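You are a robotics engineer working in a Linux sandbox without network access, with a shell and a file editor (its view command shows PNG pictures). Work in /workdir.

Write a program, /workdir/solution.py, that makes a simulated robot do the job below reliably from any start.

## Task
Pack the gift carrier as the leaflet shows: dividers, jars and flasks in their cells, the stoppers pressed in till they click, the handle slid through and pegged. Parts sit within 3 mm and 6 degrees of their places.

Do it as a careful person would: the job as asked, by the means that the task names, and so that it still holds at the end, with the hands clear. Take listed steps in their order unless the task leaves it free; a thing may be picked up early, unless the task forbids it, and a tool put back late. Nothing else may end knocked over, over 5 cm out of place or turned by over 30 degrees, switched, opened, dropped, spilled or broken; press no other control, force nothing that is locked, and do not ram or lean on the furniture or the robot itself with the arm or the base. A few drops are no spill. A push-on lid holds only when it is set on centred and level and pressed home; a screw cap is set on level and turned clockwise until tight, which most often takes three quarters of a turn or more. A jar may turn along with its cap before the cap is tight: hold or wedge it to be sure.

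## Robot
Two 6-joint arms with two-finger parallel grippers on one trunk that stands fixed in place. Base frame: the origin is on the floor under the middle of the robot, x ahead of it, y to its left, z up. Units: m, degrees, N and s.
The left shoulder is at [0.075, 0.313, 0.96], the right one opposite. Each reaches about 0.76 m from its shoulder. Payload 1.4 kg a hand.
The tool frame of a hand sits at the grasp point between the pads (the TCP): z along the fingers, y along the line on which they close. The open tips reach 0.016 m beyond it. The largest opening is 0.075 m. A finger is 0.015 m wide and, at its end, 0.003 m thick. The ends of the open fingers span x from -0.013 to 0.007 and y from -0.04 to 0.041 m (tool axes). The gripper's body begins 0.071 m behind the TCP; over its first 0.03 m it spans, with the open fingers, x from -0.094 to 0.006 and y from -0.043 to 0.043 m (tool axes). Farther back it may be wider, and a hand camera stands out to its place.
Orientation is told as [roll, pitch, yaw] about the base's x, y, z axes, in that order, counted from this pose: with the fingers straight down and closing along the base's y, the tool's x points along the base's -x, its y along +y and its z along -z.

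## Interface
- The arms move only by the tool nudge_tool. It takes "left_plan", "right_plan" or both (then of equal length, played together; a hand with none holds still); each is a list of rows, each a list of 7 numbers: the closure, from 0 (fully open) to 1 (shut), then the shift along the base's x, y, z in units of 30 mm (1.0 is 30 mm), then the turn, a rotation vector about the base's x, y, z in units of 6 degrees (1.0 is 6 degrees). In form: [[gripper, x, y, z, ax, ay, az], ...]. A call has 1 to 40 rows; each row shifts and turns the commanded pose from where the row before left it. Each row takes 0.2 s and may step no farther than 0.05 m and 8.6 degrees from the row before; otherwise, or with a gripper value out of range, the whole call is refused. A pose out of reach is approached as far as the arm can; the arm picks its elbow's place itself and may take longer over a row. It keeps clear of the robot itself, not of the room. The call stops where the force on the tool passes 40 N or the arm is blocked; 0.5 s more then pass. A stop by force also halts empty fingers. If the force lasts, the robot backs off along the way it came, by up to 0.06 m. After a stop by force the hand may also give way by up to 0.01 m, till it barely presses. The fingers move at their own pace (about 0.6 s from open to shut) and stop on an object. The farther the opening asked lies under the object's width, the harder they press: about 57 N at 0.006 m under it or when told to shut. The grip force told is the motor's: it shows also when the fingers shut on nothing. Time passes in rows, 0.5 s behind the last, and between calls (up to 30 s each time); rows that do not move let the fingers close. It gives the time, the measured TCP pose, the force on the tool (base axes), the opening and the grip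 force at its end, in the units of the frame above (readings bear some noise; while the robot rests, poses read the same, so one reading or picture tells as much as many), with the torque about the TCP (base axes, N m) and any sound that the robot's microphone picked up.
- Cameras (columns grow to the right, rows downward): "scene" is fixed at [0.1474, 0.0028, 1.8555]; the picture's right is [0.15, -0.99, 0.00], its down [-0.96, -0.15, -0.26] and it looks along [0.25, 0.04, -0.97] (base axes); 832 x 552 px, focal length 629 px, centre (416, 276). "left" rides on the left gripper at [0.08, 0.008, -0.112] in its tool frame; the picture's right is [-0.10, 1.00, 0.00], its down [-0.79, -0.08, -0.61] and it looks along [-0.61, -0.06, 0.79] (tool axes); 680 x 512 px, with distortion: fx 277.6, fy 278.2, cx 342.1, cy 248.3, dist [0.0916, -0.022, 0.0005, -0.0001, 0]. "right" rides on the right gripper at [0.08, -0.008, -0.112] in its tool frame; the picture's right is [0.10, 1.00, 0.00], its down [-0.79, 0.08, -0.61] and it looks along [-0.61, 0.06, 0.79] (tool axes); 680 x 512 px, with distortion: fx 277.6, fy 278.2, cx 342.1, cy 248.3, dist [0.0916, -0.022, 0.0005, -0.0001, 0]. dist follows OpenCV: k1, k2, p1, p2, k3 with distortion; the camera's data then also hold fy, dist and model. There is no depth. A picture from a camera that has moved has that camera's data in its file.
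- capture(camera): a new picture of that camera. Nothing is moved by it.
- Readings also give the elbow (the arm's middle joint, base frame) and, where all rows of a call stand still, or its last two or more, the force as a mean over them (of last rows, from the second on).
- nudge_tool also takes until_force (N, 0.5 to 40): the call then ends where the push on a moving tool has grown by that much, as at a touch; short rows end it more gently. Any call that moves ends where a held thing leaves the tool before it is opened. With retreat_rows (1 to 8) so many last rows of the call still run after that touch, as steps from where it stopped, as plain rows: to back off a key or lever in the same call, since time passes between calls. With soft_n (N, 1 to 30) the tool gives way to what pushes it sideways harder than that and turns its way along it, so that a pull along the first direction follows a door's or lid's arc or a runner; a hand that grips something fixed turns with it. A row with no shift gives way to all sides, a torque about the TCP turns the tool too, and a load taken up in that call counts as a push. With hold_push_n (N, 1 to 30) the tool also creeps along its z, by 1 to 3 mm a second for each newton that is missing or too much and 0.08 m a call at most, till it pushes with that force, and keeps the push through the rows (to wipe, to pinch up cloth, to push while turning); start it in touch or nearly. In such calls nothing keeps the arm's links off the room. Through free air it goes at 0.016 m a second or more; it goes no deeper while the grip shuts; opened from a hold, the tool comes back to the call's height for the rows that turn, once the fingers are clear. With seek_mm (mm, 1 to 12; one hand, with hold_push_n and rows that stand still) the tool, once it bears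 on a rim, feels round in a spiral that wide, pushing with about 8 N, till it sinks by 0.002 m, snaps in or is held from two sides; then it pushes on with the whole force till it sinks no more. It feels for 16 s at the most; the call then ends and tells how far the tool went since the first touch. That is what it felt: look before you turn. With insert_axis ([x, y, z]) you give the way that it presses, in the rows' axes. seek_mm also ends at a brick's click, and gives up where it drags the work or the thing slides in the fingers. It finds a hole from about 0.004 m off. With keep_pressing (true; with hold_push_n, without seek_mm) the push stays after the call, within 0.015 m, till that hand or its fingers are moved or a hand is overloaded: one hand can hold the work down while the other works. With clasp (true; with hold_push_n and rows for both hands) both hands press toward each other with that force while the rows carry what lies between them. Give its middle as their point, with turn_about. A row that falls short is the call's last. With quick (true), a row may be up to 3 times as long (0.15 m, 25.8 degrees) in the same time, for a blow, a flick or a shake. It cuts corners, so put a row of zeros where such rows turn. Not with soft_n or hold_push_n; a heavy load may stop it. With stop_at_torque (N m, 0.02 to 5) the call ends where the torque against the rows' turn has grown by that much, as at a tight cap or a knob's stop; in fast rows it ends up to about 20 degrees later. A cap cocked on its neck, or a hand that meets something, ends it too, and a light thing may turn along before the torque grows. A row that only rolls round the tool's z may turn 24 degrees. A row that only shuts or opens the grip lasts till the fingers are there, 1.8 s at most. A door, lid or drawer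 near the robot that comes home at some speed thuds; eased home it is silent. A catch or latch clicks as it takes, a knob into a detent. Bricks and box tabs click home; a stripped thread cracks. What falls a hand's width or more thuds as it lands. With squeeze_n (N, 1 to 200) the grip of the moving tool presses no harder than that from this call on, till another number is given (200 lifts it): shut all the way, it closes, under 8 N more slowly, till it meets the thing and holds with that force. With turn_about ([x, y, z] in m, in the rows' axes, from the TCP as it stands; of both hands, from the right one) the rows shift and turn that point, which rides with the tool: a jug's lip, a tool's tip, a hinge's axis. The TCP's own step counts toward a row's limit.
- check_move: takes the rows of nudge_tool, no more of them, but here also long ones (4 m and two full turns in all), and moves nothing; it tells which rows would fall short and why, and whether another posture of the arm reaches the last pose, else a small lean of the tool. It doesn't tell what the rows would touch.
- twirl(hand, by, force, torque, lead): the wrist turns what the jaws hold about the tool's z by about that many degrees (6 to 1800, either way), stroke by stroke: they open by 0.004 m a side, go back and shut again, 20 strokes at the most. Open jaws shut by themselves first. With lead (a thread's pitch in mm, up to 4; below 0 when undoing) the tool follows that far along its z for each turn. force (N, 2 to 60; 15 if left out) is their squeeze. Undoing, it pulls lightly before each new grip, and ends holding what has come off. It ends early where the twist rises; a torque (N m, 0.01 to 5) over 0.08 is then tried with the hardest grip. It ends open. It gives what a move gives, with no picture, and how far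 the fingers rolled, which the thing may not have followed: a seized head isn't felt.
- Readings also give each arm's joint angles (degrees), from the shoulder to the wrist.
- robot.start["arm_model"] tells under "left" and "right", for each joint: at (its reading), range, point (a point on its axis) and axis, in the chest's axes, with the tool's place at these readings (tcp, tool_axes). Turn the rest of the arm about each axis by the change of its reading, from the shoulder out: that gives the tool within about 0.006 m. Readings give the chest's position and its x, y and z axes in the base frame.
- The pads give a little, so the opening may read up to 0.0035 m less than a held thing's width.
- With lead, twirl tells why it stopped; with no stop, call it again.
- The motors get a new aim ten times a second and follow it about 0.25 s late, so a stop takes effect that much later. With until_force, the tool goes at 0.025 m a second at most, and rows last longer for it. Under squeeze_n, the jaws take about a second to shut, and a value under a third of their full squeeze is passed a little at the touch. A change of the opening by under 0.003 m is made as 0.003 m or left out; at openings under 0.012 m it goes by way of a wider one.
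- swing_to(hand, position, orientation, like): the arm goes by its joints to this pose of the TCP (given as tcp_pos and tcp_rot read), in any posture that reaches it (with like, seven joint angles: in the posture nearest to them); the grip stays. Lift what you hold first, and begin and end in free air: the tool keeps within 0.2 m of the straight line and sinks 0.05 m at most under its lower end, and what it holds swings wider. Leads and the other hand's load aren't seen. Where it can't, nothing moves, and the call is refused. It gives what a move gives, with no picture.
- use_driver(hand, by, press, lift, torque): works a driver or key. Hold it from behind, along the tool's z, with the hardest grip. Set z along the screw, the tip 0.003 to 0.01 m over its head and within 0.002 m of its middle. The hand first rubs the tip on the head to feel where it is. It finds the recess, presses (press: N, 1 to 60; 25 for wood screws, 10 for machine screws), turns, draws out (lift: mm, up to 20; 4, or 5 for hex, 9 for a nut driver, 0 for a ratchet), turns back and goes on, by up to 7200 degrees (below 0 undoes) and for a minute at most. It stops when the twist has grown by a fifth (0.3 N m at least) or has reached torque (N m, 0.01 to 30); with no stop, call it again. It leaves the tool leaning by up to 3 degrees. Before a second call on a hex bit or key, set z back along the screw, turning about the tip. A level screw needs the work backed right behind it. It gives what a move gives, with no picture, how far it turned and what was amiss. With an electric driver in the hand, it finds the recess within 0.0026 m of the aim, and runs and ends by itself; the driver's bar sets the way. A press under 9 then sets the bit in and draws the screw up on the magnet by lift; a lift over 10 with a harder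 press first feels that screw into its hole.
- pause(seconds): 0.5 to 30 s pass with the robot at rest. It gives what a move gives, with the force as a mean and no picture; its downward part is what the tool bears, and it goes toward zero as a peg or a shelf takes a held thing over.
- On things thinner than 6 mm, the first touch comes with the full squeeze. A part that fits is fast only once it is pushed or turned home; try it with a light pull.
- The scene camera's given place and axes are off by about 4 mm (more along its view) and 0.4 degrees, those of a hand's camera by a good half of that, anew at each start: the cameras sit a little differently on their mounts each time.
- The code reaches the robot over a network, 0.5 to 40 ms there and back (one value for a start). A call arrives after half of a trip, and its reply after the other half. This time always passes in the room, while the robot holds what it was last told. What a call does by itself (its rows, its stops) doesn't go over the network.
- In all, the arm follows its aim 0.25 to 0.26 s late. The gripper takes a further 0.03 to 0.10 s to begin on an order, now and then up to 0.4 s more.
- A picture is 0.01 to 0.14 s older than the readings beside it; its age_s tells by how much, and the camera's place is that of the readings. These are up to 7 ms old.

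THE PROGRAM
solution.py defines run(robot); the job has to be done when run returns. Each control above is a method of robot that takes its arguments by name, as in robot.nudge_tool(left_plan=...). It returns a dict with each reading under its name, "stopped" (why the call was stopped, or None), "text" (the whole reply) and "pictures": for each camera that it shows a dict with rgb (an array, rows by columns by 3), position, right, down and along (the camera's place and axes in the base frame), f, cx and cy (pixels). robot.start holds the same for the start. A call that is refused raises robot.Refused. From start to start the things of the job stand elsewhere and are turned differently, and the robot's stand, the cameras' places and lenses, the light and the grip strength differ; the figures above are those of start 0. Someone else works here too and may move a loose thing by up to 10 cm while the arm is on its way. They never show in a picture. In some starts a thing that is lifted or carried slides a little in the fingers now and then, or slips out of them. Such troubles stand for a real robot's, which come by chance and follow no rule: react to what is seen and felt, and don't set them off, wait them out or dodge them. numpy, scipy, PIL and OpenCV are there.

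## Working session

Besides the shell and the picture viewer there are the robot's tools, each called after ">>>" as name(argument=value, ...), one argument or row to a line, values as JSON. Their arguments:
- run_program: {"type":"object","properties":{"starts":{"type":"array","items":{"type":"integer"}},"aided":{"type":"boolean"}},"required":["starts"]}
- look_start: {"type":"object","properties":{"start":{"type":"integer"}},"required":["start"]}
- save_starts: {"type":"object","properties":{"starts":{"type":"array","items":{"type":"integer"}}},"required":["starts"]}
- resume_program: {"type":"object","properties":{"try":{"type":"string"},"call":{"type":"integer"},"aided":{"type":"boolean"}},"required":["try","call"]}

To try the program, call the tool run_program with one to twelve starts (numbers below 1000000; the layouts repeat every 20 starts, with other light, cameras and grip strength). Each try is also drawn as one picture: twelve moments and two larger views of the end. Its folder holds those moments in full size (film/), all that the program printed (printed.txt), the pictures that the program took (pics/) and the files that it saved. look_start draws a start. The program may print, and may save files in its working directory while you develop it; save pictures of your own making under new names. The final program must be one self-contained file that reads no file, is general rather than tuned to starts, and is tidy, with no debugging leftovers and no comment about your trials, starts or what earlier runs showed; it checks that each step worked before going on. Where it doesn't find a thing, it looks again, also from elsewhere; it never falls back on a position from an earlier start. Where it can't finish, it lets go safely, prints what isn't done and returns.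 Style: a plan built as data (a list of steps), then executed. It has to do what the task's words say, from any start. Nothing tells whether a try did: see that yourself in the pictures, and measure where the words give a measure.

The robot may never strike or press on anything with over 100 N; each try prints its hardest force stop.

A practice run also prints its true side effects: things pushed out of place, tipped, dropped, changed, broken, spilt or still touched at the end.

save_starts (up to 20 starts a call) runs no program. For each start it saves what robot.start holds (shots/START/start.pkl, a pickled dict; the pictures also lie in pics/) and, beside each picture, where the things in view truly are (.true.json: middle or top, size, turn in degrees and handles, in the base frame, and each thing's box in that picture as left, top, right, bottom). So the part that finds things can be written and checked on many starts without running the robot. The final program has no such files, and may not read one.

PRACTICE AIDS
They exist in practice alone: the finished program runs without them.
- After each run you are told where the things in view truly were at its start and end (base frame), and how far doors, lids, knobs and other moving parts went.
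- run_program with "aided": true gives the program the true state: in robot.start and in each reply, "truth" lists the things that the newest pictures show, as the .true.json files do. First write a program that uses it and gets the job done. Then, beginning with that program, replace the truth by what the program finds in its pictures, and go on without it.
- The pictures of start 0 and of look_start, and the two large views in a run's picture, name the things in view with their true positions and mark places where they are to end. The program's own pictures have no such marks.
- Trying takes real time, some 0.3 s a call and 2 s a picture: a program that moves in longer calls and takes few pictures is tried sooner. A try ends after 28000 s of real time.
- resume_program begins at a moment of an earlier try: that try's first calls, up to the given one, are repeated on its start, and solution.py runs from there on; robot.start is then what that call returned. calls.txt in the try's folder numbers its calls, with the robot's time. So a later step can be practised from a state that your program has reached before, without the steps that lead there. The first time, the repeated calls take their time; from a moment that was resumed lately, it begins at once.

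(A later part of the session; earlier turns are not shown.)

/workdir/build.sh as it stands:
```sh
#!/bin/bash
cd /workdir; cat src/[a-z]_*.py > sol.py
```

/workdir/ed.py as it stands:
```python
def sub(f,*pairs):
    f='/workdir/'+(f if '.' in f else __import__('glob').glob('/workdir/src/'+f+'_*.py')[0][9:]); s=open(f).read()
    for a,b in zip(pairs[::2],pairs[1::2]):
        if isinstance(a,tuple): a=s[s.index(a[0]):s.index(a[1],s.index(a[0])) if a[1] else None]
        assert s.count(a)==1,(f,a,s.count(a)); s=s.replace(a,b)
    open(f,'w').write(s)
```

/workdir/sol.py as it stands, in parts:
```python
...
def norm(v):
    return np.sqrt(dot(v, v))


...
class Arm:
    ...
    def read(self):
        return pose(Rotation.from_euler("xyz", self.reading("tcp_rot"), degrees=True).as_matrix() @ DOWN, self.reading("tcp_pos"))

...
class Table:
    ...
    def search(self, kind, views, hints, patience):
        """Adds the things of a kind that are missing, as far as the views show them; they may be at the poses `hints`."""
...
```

```bash
cd /workdir && echo '{"troubles":8}' > cfg.json && grep -h "^true" runs/0{3[6-9],4[0-3]}_*/printed.txt; cat t70.py; python t70.py 36; cat src/h_arm.py
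```

```text
true 0.5 0.7 0.7 2.4 1.8 1.1 2.5 1.7 1.1 1.2 1.6 1.5 1.4 1.2 1.7
true 0.5 0.7 0.7 1.6 2.5 1.8 1.5 2.6 1.7 1.1 2.0 2.1 1.0 1.4 1.2
true 0.5 0.8 0.8 2.2 1.5 0.4 2.2 1.4 0.3 0.5 1.6 2.3 1.0 1.4 1.0
true 1.1 0.9 0.8 0.6 1.6 0.7 0.7 1.6 0.8 0.8 0.8 0.9 1.0 2.0 1.2
true ? 0.9 0.9 0.6 0.6 1.5 0.7 0.7 1.6 0.8 0.8 1.7 0.2 0.8 0.8
true 1.1 1.2 0.7 0.6 1.1 1.1 0.6 1.2 1.2 1.1 1.3 0.7 0.2 0.3 1.3
true 1.1 0.7 0.7 1.1 1.5 1.9 1.2 1.5 1.9 1.2 1.9 0.6 0.2 0.2 1.1
true 0.5 0.8 1.0 1.3 0.7 1.6 1.3 0.6 1.6 1.3 0.8 0.6 0.2 1.7 0.4
true 0.5 0.7 0.7 2.9 0.6 1.8 3.0 0.5 1.9 1.3 1.2 1.1 1.4 1.0 0.9
true 1.1 0.7 0.7 0.3 1.5 1.6 0.2 1.5 ? 1.0 1.1 1.4 1.0 2.0 1.3
true 0.5 0.7 0.7 0.8 0.6 0.8 0.9 0.5 0.8 0.5 0.7 1.3 1.0 1.1 1.0
true 1.1 0.9 0.9 0.7 0.6 1.4 0.8 0.7 1.5 0.9 1.7 0.9 1.0 1.9 0.9
true 0.5 1.0 1.0 1.1 1.7 1.1 1.1 1.8 1.2 1.3 1.1 1.0 0.2 0.2 1.4
true 1.1 1.1 0.7 1.1 1.1 0.3 1.2 1.2 0.3 1.2 1.6 0.9 0.2 0.6 0.6
true 1.1 0.8 0.8 1.7 3.0 2.1 1.8 3.0 2.2 2.8 1.8 1.6 0.2 0.4 0.7
import glob,re,sys,numpy as np,collections
R=collections.defaultdict(list)
for f in sorted(glob.glob('runs/0*/dev.txt')):
    if int(f[5:8])<int(sys.argv[1]): continue
    for l in open(f):
        m=re.search(r'(review|done) (\d+) .*mine (\S+) (\S+) (\S+) \| true (\S+) (\S+) (\S+) tilt',l)
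        if m and int(m[2]) in(3,4,5,9,10,11):
            a=np.array([float(x) for x in m.groups()[2:]])
            if np.abs(a).max()<6: R[m[1],int(m[2])].append(a)
for k in sorted(R):
    a=np.array(R[k]); e=a[:,:3]-a[:,3:]; print(k,len(a),'bias',e.mean(0).round(2),'sd',e.std(0).round(2),'true mean',a[:,3:].mean(0).round(2),'sd',a[:,3:].std(0).round(2),'max',np.hypot(a[:,3],a[:,4]).max().round(1),'corr yz %.2f'%np.corrcoef(e[:,1],e[:,2])[0,1])
('done', 3) 21 bias [0.19 0.1  0.1 ] sd [0.57 0.7  0.33] true mean [ 0.23 -0.09  0.  ] sd [0.99 1.28 0.  ] max 3.6 corr yz -0.19
('done', 4) 23 bias [ 0.17  0.01 -0.19] sd [0.59 0.54 0.35] true mean [0.3  0.46 0.  ] sd [1.4  1.17 0.  ] max 4.2 corr yz -0.42
('done', 5) 21 bias [-0.18  0.35 -0.26] sd [0.54 0.53 0.36] true mean [0.3 0.4 0. ] sd [0.86 1.16 0.  ] max 2.7 corr yz -0.28
('done', 9) 17 bias [-0.64 -0.11 -0.86] sd [0.62 0.66 0.24] true mean [ 0.68 -0.19  0.5 ] sd [0.98 1.13 0.  ] max 3.8 corr yz -0.14
('done', 10) 19 bias [-0.15 -0.33 -0.57] sd [0.47 0.49 0.6 ] true mean [-0.67  0.18  0.5 ] sd [1.06 0.86 0.  ] max 3.0 corr yz 0.00
('done', 11) 22 bias [-0.14 -0.5  -0.4 ] sd [0.54 0.44 0.34] true mean [-0.73  0.43  0.5 ] sd [0.69 0.8  0.  ] max 2.9 corr yz -0.07
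('review', 3) 20 bias [ 0.28 -0.06 -0.42] sd [0.48 0.51 0.15] true mean [0.82 0.63 0.  ] sd [0.99 0.73 0.  ] max 2.9 corr yz -0.45
('review', 4) 20 bias [ 0.1   0.32 -0.49] sd [0.5  0.51 0.32] true mean [0.44 0.65 0.  ] sd [0.66 1.06 0.  ] max 2.7 corr yz -0.25
('review', 5) 20 bias [ 0.05  0.54 -0.34] sd [0.7  0.65 0.33] true mean [0.43 0.09 0.  ] sd [0.83 0.91 0.  ] max 2.4 corr yz -0.62
('review', 9) 20 bias [-0.16  0.04 -0.62] sd [0.97 0.52 0.48] true mean [0.6  0.12 0.5 ] sd [0.6  0.84 0.  ] max 2.4 corr yz -0.07
('review', 10) 19 bias [ 0.02 -0.03 -0.88] sd [0.62 0.57 0.32] true mean [-0.15  0.02  0.5 ] sd [0.84 0.88 0.  ] max 2.1 corr yz -0.52
('review', 11) 19 bias [ 0.03 -0.26 -0.53] sd [0.77 0.63 0.48] true mean [-0.57  0.72  0.5 ] sd [0.54 0.69 0.  ] max 2.0 corr yz -0.60
# ---------------------------------------------------------------- moving an arm

ROOM, SAG = 20 * MM, 8 * MM
FIRM, HARDEST = 16, 34
LIGHT_SQUEEZE, FULL_SQUEEZE = 6, 200
STRETCHED = 28 * DEG
OUT_OF_REACH = "out of reach"
JOINT_COST = np.array([0.45, 0.4, 0.3, 0.2, 0.17, 0.12])


def expect(stopped, what):
    if stopped:
        raise (NoWay if stopped == OUT_OF_REACH else Trouble)(f"{what}: {stopped}")


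class Route:
    """The search for a free way to some joint angles. Near its ends it may be as tight as they are."""

    def __init__(self, arm, goal, opening):
        self.arm, self.solids, self.care = arm, arm.rig.obstacles(arm), 1
        self.openings = np.linspace(arm.opening, opening, round(abs(opening - arm.opening) / (35 * MM) + 1.4))
        self.load = carry(arm.grip, arm.held.kind.skin) if arm.held else ()
        self.ends = np.array([arm.q, goal])
        self.places, self.spare = arm.chain.place(self.ends), self.clearance(self.ends) - 1 * MM

    def clearance(self, q):
        return np.min([self.arm.clearance(q, self.solids, opening, self.load) for opening in self.openings], axis=0)

    def lean(self, q):
        """How far a vessel in the hand is from upright."""
        arm = self.arm
        return angle_between((arm.chain.place(q) @ arm.grip)[:, :3, 2], EZ) if arm.held and arm.held.kind.filled else 0 * q[:, 0]

    def free(self, q):
        apart = step_to(self.places[:, None], self.arm.chain.place(q))
        need = np.min(self.spare[:, None] + self.care * (0.2 * norm(apart[..., :3]) + 0.015 * norm(apart[..., 3:])), axis=0)
        clear = self.clearance(q) > np.minimum(need, self.care * ROOM)
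        return clear & (self.lean(q) < self.lean(self.ends).max() + 18 * DEG / max(self.care, 0.45))

    def passable(self, starts, ends):
        """For pairs of joint angles: whether the straight way from one to the other is free."""
        starts, steps = np.broadcast_arrays(starts, ends - starts)
        lengths, clear, parts = norm(steps * JOINT_COST), np.ones(len(steps), bool), 1
        while (clear & (lengths > 0.008 * parts)).any():
            todo = clear & (lengths > 0.008 * parts)
            q = starts[todo] + steps[todo] * (np.arange(parts)[:, None, None] + 0.5) / parts
            clear[todo] = self.free(q.reshape(-1, 6)).reshape(parts, -1).all(axis=0)
            parts *= 2
        return clear

    def waypoints(self, count, spread):
        """Free joint angles, drawn from round about both ends and the way between them."""
        chain, draw, (start, goal) = self.arm.chain, self.arm.rig.draw, self.ends
        blend, size = np.clip(draw.uniform(-0.7, 1.7, (1000, 1)), 0, 1), draw.uniform(size=(1000, 1))
        detours = size * draw.normal([-0.02, 0, 0.09, 0, 0, 0], [0.06, 0.06, 0.07, 0.1, 0.1, 0.3], (1000, 6))
        q = chain.solve(stepped(chain.place(start + blend * (goal - start)), detours))
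        q = q + spread * size * draw.normal(size=q.shape) * (draw.uniform(size=size.shape) < 0.7)
        q = q[chain.slack(q) > 3 * DEG]
        return q[self.free(q)][:count]

    def find(self):
        start, goal = self.ends
        if self.arm.chain.slack(goal) < 0 or self.spare[1] < -8 * MM:
            raise NoWay(f"the {self.arm.side} arm cannot get there")
        if self.passable(start, goal[None])[0]:
            return self.ends
        for count, spread, self.care in ((50, 0, 1), (120, 0.2, 1), (150, 0.45, 0.7), (150, 0.8, 0.5), (200, 0.1, 0.3), (200, 0.5, 0.1)):
            q = self.waypoints(count, spread)
            first, last = (np.r_[end[None], q[self.passable(end, q)]] for end in self.ends)
            paths = np.stack(np.broadcast_arrays(start, first[:, None], last, goal), -2).reshape(-1, 4, 6)
            lengths = norm(np.diff(paths, axis=1) * JOINT_COST)
            order = np.argsort(np.sum(lengths + 0.03 * (lengths > 0), axis=1))
            order = np.r_[order[:60], order[60::len(order) // 500 + 1]]
            for batch in np.array_split(order, len(order) // 30 + 1):
                for k in batch[self.passable(paths[batch, 1], paths[batch, 2])]:
                    return paths[k, np.r_[True, lengths[k] > 0]]
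        raise NoWay(f"no free way for the {self.arm.side} arm")


class Arm:
    """An arm with its hand. `goal` is the true pose that it is sent to, and `lead` what its soft joints need on top."""

    def __init__(self, rig, side):
        self.rig, self.side = rig, side
        self.chain = Chain(rig.reply, side)
        self.body, self.hand = hand_solids(side), hand_balls(side)
        self.aim, self.lead = self.read, np.zeros(6)
        self.closure, self.squeeze, self.last_squeeze = 0.0, FULL_SQUEEZE, FULL_SQUEEZE
        self.held = self.grip = self.seat = None
        self.offsets = []
        self.refuge, self.failures = None, 0

    def reading(self, name):
        return self.rig.reply[f"{self.side}_{name}"]

    @property
    def read(self):
        return pose(Rotation.from_euler("xyz", self.reading("tcp_rot"), degrees=True).as_matrix() @ DOWN, self.reading("tcp_pos"))

    @property
    def q(self):
        return self.chain.true_angles(self.read)

    @property
    def T(self):
        return self.chain.place(self.q)

    @property
    def goal(self):
        return self.chain.place(self.chain.true_angles(stepped(self.aim, -self.lead)))

    @property
    def opening(self):
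        return self.reading("opening")

    def grasps(self, width):
        return self.opening > 1 * MM and abs(self.opening - width) < 4 * MM

    def links(self, q):
        """Both ends and the radius of the upper arm, the forearm and the two parts of the wrist."""
        _, points, axes = self.chain.frames(q)
        shoulder, elbow, bend, wrist = np.moveaxis(points[..., 1:5, :], -2, 0)
        across = axes[..., 4, :]
        ends = [(shoulder, elbow), (elbow, bend), (bend, wrist + 0.05 * across), (wrist, wrist + 0.07 * across)]
        return [(*np.moveaxis(carry(self.chain.stand, np.stack(pair, -2)), -2, 0), radius)
                for pair, radius in zip(ends, (0.05, 0.048, 0.042, 0.038))]

    def solids(self, q):
        rods = [rod(a + radius * unit(a - b), b + radius * unit(b - a), radius + SAG / 2) for a, b, radius in self.links(q)]
        return sum(rods, (self.body + finger_solids(self.opening)).at(self.chain.place(q)))

    def pieces(self, T, opening):
        """The hand, its camera and the arm as convex sets of points, for what they cover in a picture."""
        hand = [carry(T, piece) for piece in finger_pieces(opening) + self.body.skins(0.02)]
        return hand + [rod(*link).skins(0.04)[0] for link in self.links(self.chain.solve(T))]

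    def balls(self, q, opening, load=()):
        """Middles and radii of balls that fill the arm at a stack of joint angles; `load` are points that ride with the tool."""
        middles, radii, spread = self.hand
        T, load = self.chain.place(q), np.reshape(load, (-1, 3))
        points, radii = [carry(T, middles + np.multiply.outer(opening, spread)), carry(T, load)], [radii, np.zeros(len(load))]
        for (a, b, radius), count in zip(self.links(q)[1:], (7, 3, 3)):
            points.append(np.linspace(a, b, count, axis=-2))
            radii.append(np.full(count, radius + SAG))
        return np.concatenate(points, -2), np.concatenate(radii)

    def clearance(self, q, solids, opening, load=()):
        return solids.gap(*self.balls(q, opening, load)).min(axis=-1)

    def send(self, aims, rest=0):
        """Commands a run of poses, as they are read, and tells why the call was stopped, if it was."""
        aims = np.array([self.aim, *aims] + [[self.aim, *aims][-1]] * rest)
        rows = np.c_[np.full(len(aims) - 1, self.closure), step_to(aims[:-1], aims[1:]) / np.repeat([30 * MM, 6 * DEG], 3)]
        for first in range(0, len(rows), 40):
            options = {} if self.squeeze == self.last_squeeze else {"squeeze_n": self.squeeze}
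            self.rig.reply = self.rig.robot.nudge_tool(**{f"{self.side}_plan": rows[first:first + 40].tolist()}, **options)
            self.aim, self.last_squeeze = aims[first:first + 41][-1], self.squeeze
            self.rig.snapped |= "snap" in self.rig.reply["text"]
            stopped = self.rig.reply["stopped"] or (OUT_OF_REACH if OUT_OF_REACH in self.rig.reply["text"] else None)
            if self.held:
                self.rig.table.put(self.held, self.T @ self.grip)
            if stopped:
                self.aim, self.lead = self.read, np.zeros(6)
                return stopped
        return None

    def paced(self, poses, pace):
        """Poses along a finely sampled path, one for each row, that start and end gently."""
        steps, bends = step_to(poses[:-1], poses[1:]), np.abs(np.diff(np.nan_to_num(self.chain.angles(poses)[:, 2])))
        along = np.r_[0, np.cumsum(np.max([norm(steps[:, :3]), 0.3 * norm(steps[:, 3:]), 0.25 * bends], axis=0) + 1e-9)]
        count = int(along[-1] / pace + 1.9)
        speeds = np.minimum(1, 0.4 * np.minimum(np.arange(count) + 1, count - np.arange(count)))
        while along[-1] / speeds.sum() * speeds.max() > pace:
            speeds = np.insert(speeds, len(speeds) // 2, min(1, speeds.max() + 0.2))
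        at = np.interp(np.cumsum(speeds) / speeds.sum() * along[-1], along, np.arange(len(along)))
        whole = np.minimum(at.astype(int), len(steps) - 1)
        return list(stepped(poses[whole], steps[whole] * (at - whole)[:, None]))

    def line(self, *targets, pace=12 * MM, rest=1):
        """Moves the tool in straight lines through true poses."""
        aims = []
        for a, b in zip((self.goal, *targets), targets):
            q = self.chain.solve(stepped(a, step_to(a, b) * np.linspace(0, 1, 12)[:, None]))
            if self.chain.slack(q).min() <= np.clip(self.chain.slack(q[0]) - 1 * DEG, -9 * DEG, -2 * DEG):
                raise NoWay("the way leads out of reach")
            aims += self.paced(stepped(self.chain.as_read(q), self.lead), pace)
        return self.send(aims, rest)

    def steer(self, goal, point, way, gains, give):
        """Changes the lead by shares of what a point of the tool misses its goal by: along the way, aside and in turn."""
        T = self.T
        miss, spin = (carry(goal, point[None]) - carry(T, point[None]))[0], gains[2] * step_to(T, goal)[3:]
        aside = miss - way * (miss @ way)
        change = gains[0] * way * (miss @ way) + gains[1] * unit(aside) * max(norm(aside) - give, 0)
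        self.lead = self.lead + np.r_[change - np.cross(spin, T[:3, :3] @ point), spin]
        return miss @ way

    def creep(self, goals, point=np.zeros(3), give=0.0, turning=0.3):
        """Takes a point that rides with the tool along a row of poses, a call for each, making up for the joints' friction.

        Where the point is guided by what it touches, it may `give` sideways by so much.
        """
        for goal in goals:
            end, start, here = carry(np.array([goal, self.goal, self.T]), point[None])[:, 0]
            way = unit(end - start)
            expect(self.line(goal, pace=8 * MM, rest=0), f"the {self.side} arm was stopped")
            lag = self.steer(goal, point, way, (0.5, 0.65, turning), give)
            if self.reading("ft_force") @ way < -FIRM or lag > 6 * MM + norm(np.cross(start - here, way)) or norm(self.lead[:3]) > 22 * MM:
                raise Blocked(f"the {self.side} hand is held up")

    def press(self, goal, point, way):
        """Pushes harder and harder, keeping a point of the tool in line, till something snaps home; then eases off."""
        aims, lead = [], self.lead
        while not self.rig.snapped and self.reading("ft_force") @ way > -HARDEST and len(aims) < 20:
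            aims.append(self.aim)
            self.lead = self.lead + np.r_[3 * MM * way, 0, 0, 0]
            if self.line(goal, rest=0):
                aims, lead = [self.aim], np.zeros(6)
                break
            self.steer(goal, point, way, (0, 0.9, 0.3), 0)
        self.lead = lead
        self.send(aims[::-1], rest=1)

    def relax(self):
        """Stops pressing on whatever the hand touches."""
        self.lead = np.zeros(6)
        return self.send(self.paced(np.array([self.aim, self.read]), 12 * MM))

    def open_to(self, opening):
        self.closure = float(np.clip(1 - opening / OPEN, 0, 1))
        return self.send([], rest=2)

    def travel(self, goal, opening=None, rest=2, tries=3):
        """Goes to true joint angles round all that is known to stand in the way, setting the opening meanwhile.

        A stretched arm sways, so it is given more time to come to rest. The robot's own aim cannot be read
        and may drift from the one noted here, which is therefore drawn towards where the empty hand stops.
        """
        path = Route(self, goal, self.opening if opening is None else opening).find()
        if opening is not None:
            self.closure = 1 - opening / OPEN
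        self.lead, self.refuge = np.zeros(6), None
        aims = []
        for a, b in zip(path, path[1:]):
            poses = stepped(self.chain.as_read(np.linspace(a, b, 40)), self.lead)
            aims += self.paced(poses if aims else np.r_[self.aim[None], poses[1:]], (28 if self.held else 40) * MM)
        stopped = self.send(aims, rest + 4 * int(goal[2] < STRETCHED))
        if stopped == OUT_OF_REACH and tries > 1:
            return self.travel(goal, opening, rest, tries - 1)
        if not self.held:
            self.aim = stepped(self.aim, 0.25 * step_to(self.aim, self.read))
        return expect(stopped, f"the {self.side} arm was stopped on its way")
```

```bash
cd /workdir && cat > t75.py <<'E'
import glob,re,sys,numpy as np
for d in sorted(glob.glob('runs/0*')):
    if int(d[5:8])<int(sys.argv[1]): continue
    try: L=open(d+'/dev.txt').read(); P=open(d+'/printed.txt').read()
    except: continue
    m=re.search(r'^true (.*)',P,re.M)
    if not m: continue
    fin=m[1].split(); R={}
    for m in re.finditer(r'review (\d+) .*mine (\S+) (\S+) (\S+) \| true (\S+) (\S+) (\S+) tilt',L):
        a=[float(x) for x in m.groups()[1:]]; R[int(m[1])]=(np.hypot(*a[:2]),np.linalg.norm(a[3:]))
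    print(d[5:],'  '.join('%.1f/%.1f>%s'%(*R[k],fin[k]) for k in sorted(R)))
E
python t75.py 36
```

```text
039_start51 2.1/2.4>2.4  2.0/1.5>1.8  1.9/1.0>1.1  1.8/1.1>1.2  2.5/1.1>1.6  3.1/1.6>1.5
040_start66 0.8/1.5>1.6  1.1/2.5>2.5  1.6/1.7>1.8  1.1/1.0>1.1  1.9/1.9>2.0  1.7/2.1>2.1
040_start67 1.7/1.7>2.2  2.3/2.7>1.5  0.8/0.5>0.4  0.5/0.7>0.5  1.8/1.6>1.6  1.2/1.9>2.3
040_start69 1.1/0.7>0.6  1.4/1.5>1.6  0.4/0.5>0.7  0.7/0.9>0.8  0.4/0.9>0.8  1.4/0.9>0.9
040_start70 0.6/0.8>0.6  1.1/0.7>0.6  1.3/1.6>1.5  0.9/0.8>0.8  1.1/0.8>0.8  1.1/1.9>1.7
040_start71 2.3/2.0>0.6  1.2/1.7>1.1  1.5/1.0>1.1  0.5/1.1>1.1  0.3/0.7>1.3  0.8/0.7>0.7
040_start72 1.1/1.4>1.1  1.0/1.5>1.5  1.7/2.4>1.9  1.4/1.5>1.2  1.5/2.1>1.9  0.9/0.9>0.6
040_start73 2.2/1.5>1.3  0.7/0.7>0.7  1.1/1.6>1.6  0.7/1.5>1.3  0.7/0.8>0.8  0.1/0.8>0.6
040_start74 1.9/2.9>2.9  1.1/0.5>0.6  0.9/1.7>1.8  1.1/1.3>1.3  0.7/1.2>1.2  1.5/1.1>1.1
041_start76 0.9/0.5>0.3  1.9/1.5>1.5  0.8/1.2>1.6  0.6/1.3>1.0  0.6/1.3>1.1  0.2/1.3>1.4
041_start78 1.3/0.6>0.8  0.5/0.7>0.6  0.2/1.5>0.8  0.9/0.7>0.5  0.7/0.8>0.7  1.5/1.6>1.3
041_start79 1.4/0.7>0.7  1.4/0.6>0.6  1.8/1.4>1.4  0.1/0.8>0.9  1.6/1.7>1.7  0.6/0.9>0.9
041_start80 1.1/1.7>1.1  1.7/1.4>1.7  1.8/0.5>1.1  0.8/1.7>1.3  1.9/0.9>1.1  1.3/0.9>1.0
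041_start82 1.6/1.0>1.1  1.3/1.0>1.1  1.1/0.5>0.3  0.5/1.1>1.2  1.1/1.6>1.6  0.6/0.7>0.9
043_start81 
```

```bash
cd /workdir && python - <<'E'
from ed import sub
sub('n','within=1.5, near=1.8','within=1.5, near=1.6')
E
./build.sh; cat cfg.json
```

```text
{"troubles":8}
```

>>> run_program(
  starts=[83,84,85,86,87,88,89,90],
  aided=true,
)

```text
start 83: the program ran to its end; ended at 1140 s after 846 calls; force stops 0; side effects: none; picture: runs/044_start83/film.png
truly, at the start (base frame, m): gift carrier middle [0.345, 0.007, 0.846], turned -72.0 degrees; long card divider middle [0.494, -0.303, 0.798], turned -95.0 degrees; carrier handle middle [0.323, -0.315, 0.787], turned 85.0 degrees; small ajvar jar middle [0.398, 0.225, 0.818], turned -179.0 degrees; brandy flask middle [0.531, 0.479, 0.822], turned 93.0 degrees; small plum butter jar middle [0.368, 0.408, 0.818], turned -90.0 degrees; brandy flask middle [0.443, 0.375, 0.827], turned -16.0 degrees; small apricot jar middle [0.368, 0.32, 0.818], turned -90.0 degrees; brandy flask middle [0.468, 0.232, 0.827], turned -90.0 degrees; short card divider middle [0.444, -0.299, 0.798], turned -95.0 degrees; handle peg middle [0.45, -0.408, 0.777], turned -111.0 degrees; short card divider middle [0.396, -0.294, 0.798], turned -95.0 degrees; handle peg middle [0.391, -0.392, 0.777], turned -51.0 degrees; flask stopper middle [0.307, 0.406, 0.784], turned 166.0 degrees; flask stopper middle [0.25, 0.327, 0.783], turned -143.0 degrees; flask stopper middle [0.239, 0.206, 0.773], turned 99.0 degrees
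truly, at the end (base frame, m): gift carrier middle [0.361, 0.0, 0.846], turned -88.0 degrees; long card divider middle [0.361, 0.0, 0.794], turned -88.0 degrees; carrier handle middle [0.361, 0.001, 0.909], turned 92.0 degrees; small ajvar jar middle [0.327, 0.062, 0.814], turned 81.0 degrees; brandy flask middle [0.392, 0.066, 0.823], turned 40.0 degrees; small plum butter jar middle [0.33, 0.0, 0.814], turned -143.0 degrees; brandy flask middle [0.396, -0.065, 0.823], turned -128.0 degrees; small apricot jar middle [0.33, -0.064, 0.814], turned -141.0 degrees; brandy flask middle [0.395, 0.0, 0.823], turned -118.0 degrees; short card divider middle [0.363, -0.032, 0.794], turned -178.0 degrees; handle peg middle [0.365, -0.115, 0.914], turned -154.0 degrees; short card divider middle [0.36, 0.032, 0.794], turned -178.0 degrees; handle peg middle [0.357, 0.117, 0.914], turned -163.0 degrees; flask stopper middle [0.392, 0.066, 0.883], turned -102.0 degrees; flask stopper middle [0.395, 0.0, 0.883], turned 116.0 degrees; flask stopper middle [0.396, -0.065, 0.883], turned 83.0 degrees
11@607 refit mine -1.9 -0.1 0.3 | true -2.2 0.3 0.5 tilt 0
11@636 refit mine -2.3 -1.4 -0.2 | true -3.2 -1.7 0.5 tilt 0
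11@664 refit mine -2.7 -0.4 -0.4 | true -3.2 0.3 0.5 tilt 0
true 0.5 0.7 1.2 1.1 1.8 0.6 1.2 1.8 0.6 2.0 1.9 2.2 1.0 1.1 1.0
undone [] calls 846 real 1188

start 84: the program ran to its end; ended at 1451 s after 1021 calls; force stops 0; side effects: none; picture: runs/044_start84/film.png
truly, at the start (base frame, m): gift carrier middle [0.443, 0.048, 0.846], turned -118.0 degrees; long card divider middle [0.551, -0.27, 0.798], turned -91.0 degrees; carrier handle middle [0.401, -0.267, 0.787], turned -91.0 degrees; small ajvar jar middle [0.436, 0.238, 0.818], turned 12.0 degrees; brandy flask middle [0.51, 0.419, 0.827], turned -89.0 degrees; small plum butter jar middle [0.416, 0.446, 0.818], turned -58.0 degrees; brandy flask middle [0.512, 0.331, 0.827], turned -89.0 degrees; small apricot jar middle [0.412, 0.329, 0.818], turned -89.0 degrees; brandy flask middle [0.515, 0.243, 0.827], turned -89.0 degrees; short card divider middle [0.501, -0.269, 0.798], turned -91.0 degrees; handle peg middle [0.369, -0.313, 0.777], turned 179.0 degrees; short card divider middle [0.453, -0.268, 0.798], turned -91.0 degrees; handle peg middle [0.374, -0.454, 0.767], turned -89.0 degrees; flask stopper middle [0.294, 0.422, 0.783], turned -157.0 degrees; flask stopper middle [0.302, 0.376, 0.784], turned 0.0 degrees; flask stopper middle [0.297, 0.24, 0.783], turned -113.0 degrees
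truly, at the end (base frame, m): gift carrier middle [0.368, 0.018, 0.846], turned -92.0 degrees; long card divider middle [0.368, 0.018, 0.794], turned -92.0 degrees; carrier handle middle [0.368, 0.018, 0.909], turned -92.0 degrees; small ajvar jar middle [0.338, 0.084, 0.814], turned -93.0 degrees; brandy flask middle [0.398, -0.048, 0.823], turned 155.0 degrees; small plum butter jar middle [0.336, 0.02, 0.814], turned -115.0 degrees; brandy flask middle [0.401, 0.017, 0.823], turned -133.0 degrees; small apricot jar middle [0.333, -0.045, 0.814], turned -144.0 degrees; brandy flask middle [0.405, 0.081, 0.823], turned -133.0 degrees; short card divider middle [0.367, -0.014, 0.794], turned 178.0 degrees; handle peg middle [0.365, -0.098, 0.914], turned -128.0 degrees; short card divider middle [0.37, 0.05, 0.794], turned 178.0 degrees; handle peg middle [0.373, 0.135, 0.914], turned -161.0 degrees; flask stopper middle [0.398, -0.048, 0.883], turned 135.0 degrees; flask stopper middle [0.405, 0.081, 0.883], turned -45.0 degrees; flask stopper middle [0.401, 0.017, 0.883], turned -133.0 degrees
5@356 refit mine 1.3 1.1 -0.4 | true 1.7 1.3 -0.0 tilt 0
11@660 refit mine -1.7 -0.3 0.5 | true -1.9 -0.3 0.5 tilt 0
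13@811 the fingers missed the peg pick<take<fetch
14@909 the right arm was stopped on its way: row 25 (right hand):  travel<hover<__init__
true 0.5 1.1 0.7 0.3 0.6 2.5 0.3 0.5 2.5 0.6 1.2 1.1 0.2 1.5 0.9
undone [] calls 1021 real 1402

start 85: the program ran to its end; ended at 1725 s after 978 calls; force stops 0; side effects: none; picture: runs/044_start85/film.png
truly, at the start (base frame, m): gift carrier middle [0.491, -0.052, 0.846], turned -102.0 degrees; long card divider middle [0.604, -0.368, 0.798], turned -96.0 degrees; carrier handle middle [0.453, -0.414, 0.786], turned 88.0 degrees; small ajvar jar middle [0.468, 0.132, 0.818], turned -90.0 degrees; brandy flask middle [0.552, 0.324, 0.827], turned 42.0 degrees; small plum butter jar middle [0.468, 0.308, 0.818], turned -90.0 degrees; brandy flask middle [0.568, 0.22, 0.827], turned -90.0 degrees; small apricot jar middle [0.468, 0.22, 0.818], turned -90.0 degrees; brandy flask middle [0.568, 0.132, 0.827], turned -90.0 degrees; short card divider middle [0.554, -0.362, 0.798], turned -96.0 degrees; handle peg middle [0.392, -0.462, 0.777], turned 30.0 degrees; short card divider middle [0.507, -0.357, 0.798], turned -96.0 degrees; handle peg middle [0.537, -0.448, 0.777], turned -8.0 degrees; flask stopper middle [0.36, 0.283, 0.784], turned -137.0 degrees; flask stopper middle [0.354, 0.195, 0.783], turned 89.0 degrees; flask stopper middle [0.364, 0.089, 0.783], turned 174.0 degrees
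truly, at the end (base frame, m): gift carrier middle [0.407, -0.056, 0.846], turned -90.0 degrees; long card divider middle [0.406, -0.056, 0.794], turned 90.0 degrees; carrier handle middle [0.457, -0.414, 0.786], turned 87.0 degrees; small ajvar jar middle [0.374, 0.008, 0.814], turned -180.0 degrees; brandy flask middle [0.44, -0.122, 0.823], turned -60.0 degrees; small plum butter jar middle [0.374, -0.056, 0.814], turned -120.0 degrees; brandy flask middle [0.441, -0.056, 0.823], turned -120.0 degrees; small apricot jar middle [0.468, 0.22, 0.818], turned -90.0 degrees; brandy flask middle [0.44, 0.008, 0.823], turned 24.0 degrees; short card divider middle [0.407, -0.088, 0.794], turned 0.0 degrees; handle peg middle [0.393, -0.463, 0.777], turned 30.0 degrees; short card divider middle [0.407, -0.023, 0.794], turned 0.0 degrees; handle peg middle [0.537, -0.447, 0.777], turned -8.0 degrees; flask stopper middle [0.441, -0.056, 0.883], turned 169.0 degrees; flask stopper middle [0.44, -0.122, 0.883], turned 35.0 degrees; flask stopper middle [0.44, 0.008, 0.883], turned 109.0 degrees
4@401 refit mine 0.7 1.5 -0.4 | true -0.1 1.5 -0.0 tilt 0
8@602 the right arm cannot get there find<travel<pick<take<fetch
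11@736 no apricot jar is in sight next_part
11@786 no apricot jar is in sight next_part
11@835 no apricot jar is in sight next_part
11@882 no apricot jar is in sight next_part
11@931 no apricot jar is in sight next_part
11@978 no apricot jar is in sight next_part
undone [11, 12, 13, 14] calls 978 real 1590

start 86: the program ran to its end; ended at 1402 s after 1023 calls; force stops 0; side effects: none; picture: runs/044_start86/film.png
truly, at the start (base frame, m): gift carrier middle [0.426, 0.081, 0.846], turned -76.0 degrees; long card divider middle [0.547, -0.198, 0.798], turned -88.0 degrees; carrier handle middle [0.397, -0.202, 0.787], turned -88.0 degrees; small ajvar jar middle [0.436, 0.267, 0.818], turned 15.0 degrees; brandy flask middle [0.521, 0.59, 0.787], turned 2.0 degrees; small plum butter jar middle [0.428, 0.573, 0.788], turned 2.0 degrees; brandy flask middle [0.518, 0.37, 0.827], turned -90.0 degrees; small apricot jar middle [0.418, 0.37, 0.818], turned -90.0 degrees; brandy flask middle [0.518, 0.282, 0.827], turned -90.0 degrees; short card divider middle [0.497, -0.199, 0.798], turned -88.0 degrees; handle peg middle [0.364, -0.295, 0.777], turned -108.0 degrees; short card divider middle [0.449, -0.201, 0.798], turned -88.0 degrees; handle peg middle [0.334, -0.319, 0.777], turned 17.0 degrees; flask stopper middle [0.362, 0.447, 0.783], turned -125.0 degrees; flask stopper middle [0.333, 0.37, 0.784], turned -90.0 degrees; flask stopper middle [0.333, 0.187, 0.773], turned -60.0 degrees
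truly, at the end (base frame, m): gift carrier middle [0.362, 0.059, 0.846], turned -87.0 degrees; long card divider middle [0.361, 0.059, 0.794], turned -87.0 degrees; carrier handle middle [0.362, 0.059, 0.909], turned -88.0 degrees; small ajvar jar middle [0.326, 0.122, 0.814], turned -96.0 degrees; brandy flask middle [0.391, 0.127, 0.823], turned -28.0 degrees; small plum butter jar middle [0.329, 0.058, 0.814], turned 138.0 degrees; brandy flask middle [0.395, 0.06, 0.823], turned -142.0 degrees; small apricot jar middle [0.333, -0.007, 0.814], turned -152.0 degrees; brandy flask middle [0.396, -0.005, 0.823], turned 159.0 degrees; short card divider middle [0.363, 0.027, 0.794], turned -177.0 degrees; handle peg middle [0.366, -0.056, 0.914], turned -160.0 degrees; short card divider middle [0.36, 0.092, 0.794], turned -178.0 degrees; handle peg middle [0.357, 0.175, 0.914], turned -161.0 degrees; flask stopper middle [0.395, 0.06, 0.883], turned -164.0 degrees; flask stopper middle [0.396, -0.005, 0.883], turned 81.0 degrees; flask stopper middle [0.391, 0.127, 0.883], turned -1.0 degrees
5@433 refit mine -1.5 1.2 -0.2 | true -1.4 1.0 -0.0 tilt 0
5@461 refit mine 1.9 1.6 0.7 | true 2.6 1.8 -0.0 tilt 0
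11@815 the apricot jar has swung in the hand check
true 1.1 0.8 0.9 1.9 0.8 1.5 1.9 0.9 1.4 0.6 1.1 0.8 0.2 1.0 2.1
undone [] calls 1023 real 1430

start 87: the program ran to its end; ended at 1439 s after 1066 calls; force stops 0; side effects: none; picture: runs/044_start87/film.png
truly, at the start (base frame, m): gift carrier middle [0.505, -0.066, 0.846], turned -110.0 degrees; long card divider middle [0.594, -0.352, 0.798], turned -86.0 degrees; carrier handle middle [0.445, -0.362, 0.787], turned -86.0 degrees; small ajvar jar middle [0.468, 0.132, 0.818], turned -90.0 degrees; brandy flask middle [0.593, 0.344, 0.827], turned -165.0 degrees; small plum butter jar middle [0.467, 0.427, 0.788], turned -1.0 degrees; brandy flask middle [0.571, 0.242, 0.827], turned -87.0 degrees; small apricot jar middle [0.485, 0.214, 0.818], turned -79.0 degrees; brandy flask middle [0.568, 0.132, 0.827], turned -90.0 degrees; short card divider middle [0.544, -0.355, 0.798], turned -86.0 degrees; handle peg middle [0.41, -0.429, 0.777], turned 13.0 degrees; short card divider middle [0.496, -0.358, 0.798], turned -86.0 degrees; handle peg middle [0.383, -0.487, 0.777], turned -27.0 degrees; flask stopper middle [0.383, 0.308, 0.784], turned -90.0 degrees; flask stopper middle [0.338, 0.223, 0.774], turned -154.0 degrees; flask stopper middle [0.338, 0.359, 0.773], turned 31.0 degrees
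truly, at the end (base frame, m): gift carrier middle [0.409, -0.05, 0.846], turned -91.0 degrees; long card divider middle [0.409, -0.05, 0.794], turned 89.0 degrees; carrier handle middle [0.409, -0.05, 0.909], turned -91.0 degrees; small ajvar jar middle [0.379, 0.014, 0.814], turned 166.0 degrees; brandy flask middle [0.442, 0.013, 0.823], turned 154.0 degrees; small plum butter jar middle [0.378, -0.05, 0.814], turned -64.0 degrees; brandy flask middle [0.441, -0.052, 0.823], turned -131.0 degrees; small apricot jar middle [0.374, -0.113, 0.814], turned -122.0 degrees; brandy flask middle [0.441, -0.116, 0.823], turned 178.0 degrees; short card divider middle [0.408, -0.082, 0.794], turned -1.0 degrees; handle peg middle [0.406, -0.165, 0.914], turned -121.0 degrees; short card divider middle [0.41, -0.018, 0.794], turned -1.0 degrees; handle peg middle [0.412, 0.067, 0.914], turned 165.0 degrees; flask stopper middle [0.442, 0.013, 0.883], turned -174.0 degrees; flask stopper middle [0.441, -0.116, 0.883], turned 115.0 degrees; flask stopper middle [0.441, -0.052, 0.883], turned -36.0 degrees
3@265 refit mine -0.5 2.1 0.1 | true -0.7 1.6 -0.0 tilt 0
5@390 refit mine -2.4 1.0 0.1 | true -1.7 1.3 -0.0 tilt 0
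11@762 refit mine -0.9 -1.6 0.3 | true -0.5 -1.4 0.5 tilt 0
11@805 refit mine -1.6 -1.0 0.1 | true -0.5 -0.4 0.5 tilt 0
11@833 refit mine -2.4 -1.1 -0.3 | true -3.5 -1.4 0.5 tilt 0
5@867 refit mine 2.5 0.1 -0.4 | true 3.3 0.4 -0.0 tilt 0
true 0.5 0.8 0.8 0.8 1.4 1.5 0.8 1.5 1.6 2.0 1.7 2.1 0.2 1.4 1.3
undone [] calls 1066 real 1431

start 88: the program ran to its end; ended at 1157 s after 874 calls; force stops 0; side effects: none; picture: runs/044_start88/film.png
truly, at the start (base frame, m): gift carrier middle [0.465, 0.037, 0.846], turned -116.0 degrees; long card divider middle [0.603, -0.276, 0.798], turned -95.0 degrees; carrier handle middle [0.453, -0.263, 0.787], turned -95.0 degrees; small ajvar jar middle [0.474, 0.244, 0.818], turned 162.0 degrees; brandy flask middle [0.552, 0.408, 0.827], turned 159.0 degrees; small plum butter jar middle [0.468, 0.408, 0.818], turned -90.0 degrees; brandy flask middle [0.568, 0.32, 0.827], turned -90.0 degrees; small apricot jar middle [0.468, 0.32, 0.818], turned -90.0 degrees; brandy flask middle [0.568, 0.232, 0.827], turned -90.0 degrees; short card divider middle [0.553, -0.272, 0.798], turned -95.0 degrees; handle peg middle [0.377, -0.348, 0.777], turned -15.0 degrees; short card divider middle [0.505, -0.267, 0.798], turned -95.0 degrees; handle peg middle [0.551, -0.367, 0.777], turned -146.0 degrees; flask stopper middle [0.34, 0.26, 0.773], turned 114.0 degrees; flask stopper middle [0.381, 0.463, 0.773], turned 140.0 degrees; flask stopper middle [0.349, 0.362, 0.783], turned -114.0 degrees
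truly, at the end (base frame, m): gift carrier middle [0.408, 0.026, 0.846], turned -92.0 degrees; long card divider middle [0.408, 0.026, 0.794], turned -91.0 degrees; carrier handle middle [0.407, 0.027, 0.909], turned -91.0 degrees; small ajvar jar middle [0.378, 0.091, 0.814], turned 59.0 degrees; brandy flask middle [0.438, -0.041, 0.823], turned 43.0 degrees; small plum butter jar middle [0.377, 0.026, 0.814], turned -131.0 degrees; brandy flask middle [0.443, 0.09, 0.823], turned 10.0 degrees; small apricot jar middle [0.373, -0.037, 0.814], turned -146.0 degrees; brandy flask middle [0.441, 0.024, 0.823], turned -110.0 degrees; short card divider middle [0.407, -0.006, 0.794], turned 178.0 degrees; handle peg middle [0.411, 0.143, 0.914], turned -170.0 degrees; short card divider middle [0.409, 0.059, 0.794], turned 178.0 degrees; handle peg middle [0.405, -0.089, 0.914], turned -174.0 degrees; flask stopper middle [0.438, -0.041, 0.883], turned 34.0 degrees; flask stopper middle [0.443, 0.09, 0.883], turned 78.0 degrees; flask stopper middle [0.441, 0.024, 0.883], turned -169.0 degrees
10@616 refit mine -2.1 0.5 0.5 | true -1.0 0.4 0.5 tilt 0
true 0.5 0.7 0.7 1.0 1.0 0.5 1.1 1.1 0.4 1.1 1.8 1.2 1.4 1.3 1.2
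undone [] calls 874 real 1240

start 89: the program ran to its end; ended at 1151 s after 866 calls; force stops 0; side effects: none; picture: runs/044_start89/film.png
truly, at the start (base frame, m): gift carrier middle [0.445, 0.043, 0.846], turned -89.0 degrees; long card divider middle [0.55, -0.25, 0.798], turned -90.0 degrees; carrier handle middle [0.4, -0.251, 0.787], turned -90.0 degrees; small ajvar jar middle [0.44, 0.241, 0.818], turned -80.0 degrees; brandy flask middle [0.475, 0.452, 0.827], turned 62.0 degrees; small plum butter jar middle [0.378, 0.533, 0.788], turned 5.0 degrees; brandy flask middle [0.518, 0.32, 0.827], turned -90.0 degrees; small apricot jar middle [0.418, 0.32, 0.818], turned -90.0 degrees; brandy flask middle [0.518, 0.232, 0.827], turned -90.0 degrees; short card divider middle [0.5, -0.25, 0.798], turned -90.0 degrees; handle peg middle [0.46, -0.363, 0.777], turned 20.0 degrees; short card divider middle [0.452, -0.251, 0.798], turned -90.0 degrees; handle peg middle [0.324, -0.38, 0.777], turned 123.0 degrees; flask stopper middle [0.291, 0.459, 0.773], turned 36.0 degrees; flask stopper middle [0.307, 0.295, 0.784], turned -28.0 degrees; flask stopper middle [0.357, 0.296, 0.784], turned 103.0 degrees
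truly, at the end (base frame, m): gift carrier middle [0.377, 0.024, 0.846], turned -89.0 degrees; long card divider middle [0.377, 0.025, 0.794], turned -89.0 degrees; carrier handle middle [0.376, 0.024, 0.909], turned -89.0 degrees; small ajvar jar middle [0.343, 0.089, 0.814], turned 179.0 degrees; brandy flask middle [0.409, -0.041, 0.823], turned -75.0 degrees; small plum butter jar middle [0.344, 0.024, 0.814], turned -116.0 degrees; brandy flask middle [0.408, 0.089, 0.823], turned -131.0 degrees; small apricot jar middle [0.346, -0.041, 0.814], turned -143.0 degrees; brandy flask middle [0.41, 0.024, 0.823], turned -120.0 degrees; short card divider middle [0.378, -0.008, 0.794], turned -179.0 degrees; handle peg middle [0.379, -0.092, 0.914], turned 163.0 degrees; short card divider middle [0.377, 0.057, 0.794], turned -179.0 degrees; handle peg middle [0.375, 0.14, 0.914], turned 150.0 degrees; flask stopper middle [0.409, -0.041, 0.883], turned -53.0 degrees; flask stopper middle [0.41, 0.024, 0.883], turned -81.0 degrees; flask stopper middle [0.408, 0.089, 0.883], turned 62.0 degrees
3@241 refit mine 2.4 -1.1 0.4 | true 2.5 -1.7 -0.0 tilt 0
12@831 refit mine 1.9 -0.0 -1.1 | true 1.0 -0.0 -1.0 tilt 0
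true 1.1 0.8 0.9 1.4 0.6 0.7 1.5 0.7 0.8 1.0 0.9 1.0 1.0 0.5 0.5
undone [] calls 866 real 1254

start 90: the program ran to its end; ended at 1384 s after 973 calls; force stops 0; side effects: none; picture: runs/044_start90/film.png
truly, at the start (base frame, m): gift carrier middle [0.425, 0.036, 0.846], turned -93.0 degrees; long card divider middle [0.492, -0.233, 0.798], turned -85.0 degrees; carrier handle middle [0.343, -0.247, 0.787], turned -85.0 degrees; small ajvar jar middle [0.368, 0.232, 0.818], turned -90.0 degrees; brandy flask middle [0.457, 0.42, 0.827], turned -92.0 degrees; small plum butter jar middle [0.37, 0.446, 0.818], turned 111.0 degrees; brandy flask middle [0.468, 0.32, 0.827], turned -90.0 degrees; small apricot jar middle [0.358, 0.315, 0.818], turned 64.0 degrees; brandy flask middle [0.473, 0.204, 0.827], turned 86.0 degrees; short card divider middle [0.443, -0.238, 0.798], turned -85.0 degrees; handle peg middle [0.309, -0.24, 0.777], turned -166.0 degrees; short card divider middle [0.395, -0.242, 0.798], turned -85.0 degrees; handle peg middle [0.308, -0.363, 0.777], turned -157.0 degrees; flask stopper middle [0.256, 0.219, 0.784], turned -61.0 degrees; flask stopper middle [0.225, 0.304, 0.771], turned -59.0 degrees; flask stopper middle [0.264, 0.465, 0.773], turned 37.0 degrees
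truly, at the end (base frame, m): gift carrier middle [0.371, 0.035, 0.846], turned -90.0 degrees; carrier handle middle [0.371, 0.035, 0.909], turned -90.0 degrees; small ajvar jar middle [0.338, 0.099, 0.814], turned 167.0 degrees; brandy flask middle [0.404, -0.031, 0.823], turned 153.0 degrees; small plum butter jar middle [0.338, 0.035, 0.814], turned -41.0 degrees; brandy flask middle [0.404, 0.036, 0.823], turned -132.0 degrees; small apricot jar middle [0.339, -0.029, 0.814], turned 10.0 degrees; brandy flask middle [0.403, 0.1, 0.823], turned 56.0 degrees; short card divider middle [0.371, 0.003, 0.794], turned 180.0 degrees; handle peg middle [0.372, -0.08, 0.914], turned 89.0 degrees; short card divider middle [0.371, 0.067, 0.794], turned -180.0 degrees; handle peg middle [0.371, 0.152, 0.914], turned 134.0 degrees; flask stopper middle [0.404, -0.031, 0.883], turned -103.0 degrees; flask stopper middle [0.404, 0.036, 0.883], turned -46.0 degrees; preserves board middle [0.383, 0.32, 0.771], turned -90.0 degrees; divider board middle [0.383, -0.243, 0.778], turned -85.0 degrees
4@436 refit mine 0.8 -2.0 -0.3 | true 0.4 -1.5 -0.0 tilt 0
9@677 refit mine 1.9 -1.0 0.4 | true 1.9 -0.5 0.5 tilt 0
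13@799 the right hand is held up creep<pick<take<fetch
true 0.5 0.7 0.7 1.1 1.4 0.9 1.2 1.3 0.8 1.4 0.7 1.3 0.2 1.2 1.9
undone [] calls 973 real 1480
```

```bash
cd /workdir; ls runs/044_start85 | tr '\n' ' '; grep -n -E "STEP|TROUBLE|done|apricot" runs/044_start85/dev.txt | cut -c1-170 | head -70; cat t57.py t44.py
```

```text
calls.txt ck100.pkl ck149.pkl ck166.pkl ck210.pkl ck250.pkl ck290.pkl ck359.pkl ck401.pkl ck437.pkl ck497.pkl ck51.pkl ck554.pkl ck601.pkl ck602.pkl ck648.pkl ck694.pkl ck736.pkl ck737.pkl ck786.pkl ck835.pkl ck882.pkl ck931.pkl ck978.pkl dev.txt film film.png log.pkl ov_0_166.jpg ov_10_694.jpg ov_1_210.jpg ov_2_250.jpg ov_3_290.jpg ov_4_359.jpg ov_4_401.jpg ov_5_437.jpg ov_6_497.jpg ov_7_554.jpg ov_8_602.jpg ov_9_648.jpg pics printed.txt solution.py tour100.pkl tour149.pkl tour786.pkl tour835.pkl tour882.pkl tour931.pkl tour978.pkl tr602.pkl tr736.pkl tr786.pkl tr835.pkl tr882.pkl tr931.pkl tr978.pkl 1:   0 STEP -2 finding the parts
2:  51 NOT done -2 t 100 real 180 
3:  51 STEP -2 finding the parts
19: 100 NOT done -2 t 228 real 277 
20: 100 STEP -2 finding the parts
36: 149 done -2 t 347 real 370 
37: 149 STEP -1 drawing the carrier ne
43: 166 done -1 t 392 real 393 
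44: 166 STEP 0 the long divider at 0 
57: 210 done 0 t 456 real 450 mine 0.4 -0.1 0.3 | true -1.0 -1.0 0.5 tilt 0
58: 210 STEP 1 the short divider at -
68: 250 done 1 t 511 real 497 mine -0.5 -0.3 -0.2 | true -0.5 0.0 0.5 tilt 0
69: 250 STEP 2 the short divider at 3
79: 290 done 2 t 569 real 546 mine 0.2 -0.7 0.1 | true -0.5 0.0 0.5 tilt 0
80: 290 STEP 3 the flask at 65 mm fro
99: 359 done 3 t 650 real 628 mine -0.3 -0.3 -0.0 | true -0.1 -0.5 -0.0 tilt 0
100: 359 STEP 4 the flask at 0 mm from
113: 401 NOT done 4 t 703 real 686 mine 0.7 1.5 -0.4 | true -0.1 1.5 -0.0 tilt 0
114: 401 STEP 4 the flask at 0 mm from
127: 437 done 4 t 748 real 739 mine -0.6 1.1 0.2 | true -1.1 1.5 -0.0 tilt 0
128: 437 STEP 5 the flask at -65 mm fr
141: 497 done 5 t 827 real 825 mine 1.0 -0.4 -0.8 | true 0.9 -0.5 -0.0 tilt 0
142: 497 STEP 6 the stopper at 65 mm f
159: 554 done 6 t 901 real 895 mine 0.6 0.6 -0.3 | true 1.0 -0.5 0.1 tilt 0
160: 554 STEP 7 the stopper at 0 mm fr
173: 601 done 7 t 968 real 951 mine -0.1 2.0 -0.1 | true 0.0 1.5 0.1 tilt 0
174: 601 STEP 8 the stopper at -65 mm 
176: 602 TROUBLE NoWay the right arm cannot get there find<travel<pick<take<fetch
178: 602 NOT done 8 t 972 real 953 
179: 602 STEP 8 the stopper at -65 mm 
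192: 648 done 8 t 1033 real 1005 mine 1.1 0.1 -0.3 | true 1.0 0.5 0.1 tilt 0
193: 648 STEP 9 the ajvar jar at -65 m
206: 694 done 9 t 1089 real 1060 mine 0.7 -0.5 0.0 | true 0.9 -0.5 0.5 tilt 0
207: 694 STEP 10 the plum butter jar at
220: 736 done 10 t 1144 real 1108 mine -0.7 -0.7 0.5 | true -0.1 -0.5 0.5 tilt 0
221: 736 STEP 11 the apricot jar at 65 
222: 736 TROUBLE Lost no apricot jar is in sight next_part
223:Trying again: no apricot jar is in sight
224: 737 NOT done 11 t 1148 real 1112 
225: 737 STEP -2 finding the parts
230: 786 done -2 t 1246 real 1216 
231: 786 STEP 11 the apricot jar at 65 
232: 786 TROUBLE Lost no apricot jar is in sight next_part
233:Trying again: no apricot jar is in sight
234: 786 NOT done 11 t 1246 real 1216 
235: 786 STEP -2 finding the parts
240: 835 done -2 t 1368 real 1307 
241: 835 STEP 11 the apricot jar at 65 
242: 835 TROUBLE Lost no apricot jar is in sight next_part
243:Trying again: no apricot jar is in sight
244: 835 NOT done 11 t 1368 real 1307 
245: 835 STEP -2 finding the parts
250: 882 done -2 t 1484 real 1404 
251: 882 STEP 11 the apricot jar at 65 
252: 882 TROUBLE Lost no apricot jar is in sight next_part
253:Trying again: no apricot jar is in sight
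254: 882 NOT done 11 t 1484 real 1405 
255: 882 STEP -2 finding the parts
260: 931 done -2 t 1607 real 1501 
261: 931 STEP 11 the apricot jar at 65 
262: 931 TROUBLE Lost no apricot jar is in sight next_part
263:Trying again: no apricot jar is in sight
264: 931 NOT done 11 t 1607 real 1501 
265: 931 STEP -2 finding the parts
270: 978 done -2 t 1725 real 1590 
271: 978 STEP 11 the apricot jar at 65 
272: 978 TROUBLE Lost no apricot jar is in sight next_part
273:Trying again: no apricot jar is in sight
274: 978 NOT done 11 t 1725 real 1590 
"""what the search finds in each saved tour, beside the truth in dev.txt"""
import sys,pickle,harness,sol,glob,time
from sol import *
np.set_printoptions(precision=0,suppress=True,linewidth=200)
for f in sys.argv[1:]:
    rig,V=pickle.load(open(f,'rb')); tb=rig.table; lost={t.kind for t in tb.lost}; rig.tour=lambda:V; [v.cache.pop("tones",0) for v in V]; n=len(tb.things); t0=time.time(); PLAN[0].perform(rig)
    print(f,'%.0fs'%(time.time()-t0),[(t.kind.name[:7],*(t.middle*1000).round().astype(int).tolist()) for t in tb.things if t.kind in lost and abs(t.T[2,2])<.98],'LOST',[t.kind.name for t in tb.lost])
import sys,pickle,harness
from sol import *
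rig,k,n=pickle.load(open(sys.argv[1],'rb'))
np.set_printoptions(precision=1,suppress=True)
for a in rig.arms.values():
    print(a.side,'q',a.q/DEG,'low',a.chain.low/DEG,'high',a.chain.high/DEG,'T',a.T[:3,3]*1000,'z',a.T[:3,2]*100,'aimq',a.chain.true_angles(a.aim)/DEG,'held',a.held and a.held.kind.name, 'open',a.opening)
    P,r=a.balls(a.q[None],a.opening); g=rig.obstacles(a).gap(P,r)[0]; i=g.argmin(); print('  gap',g[i]*1000,i,len(g),P[0,i]*1000)
for t in rig.table.things: print(t.kind.name,t.middle*1000,'%.2f'%t.T[2,2],bool(t.step))
```

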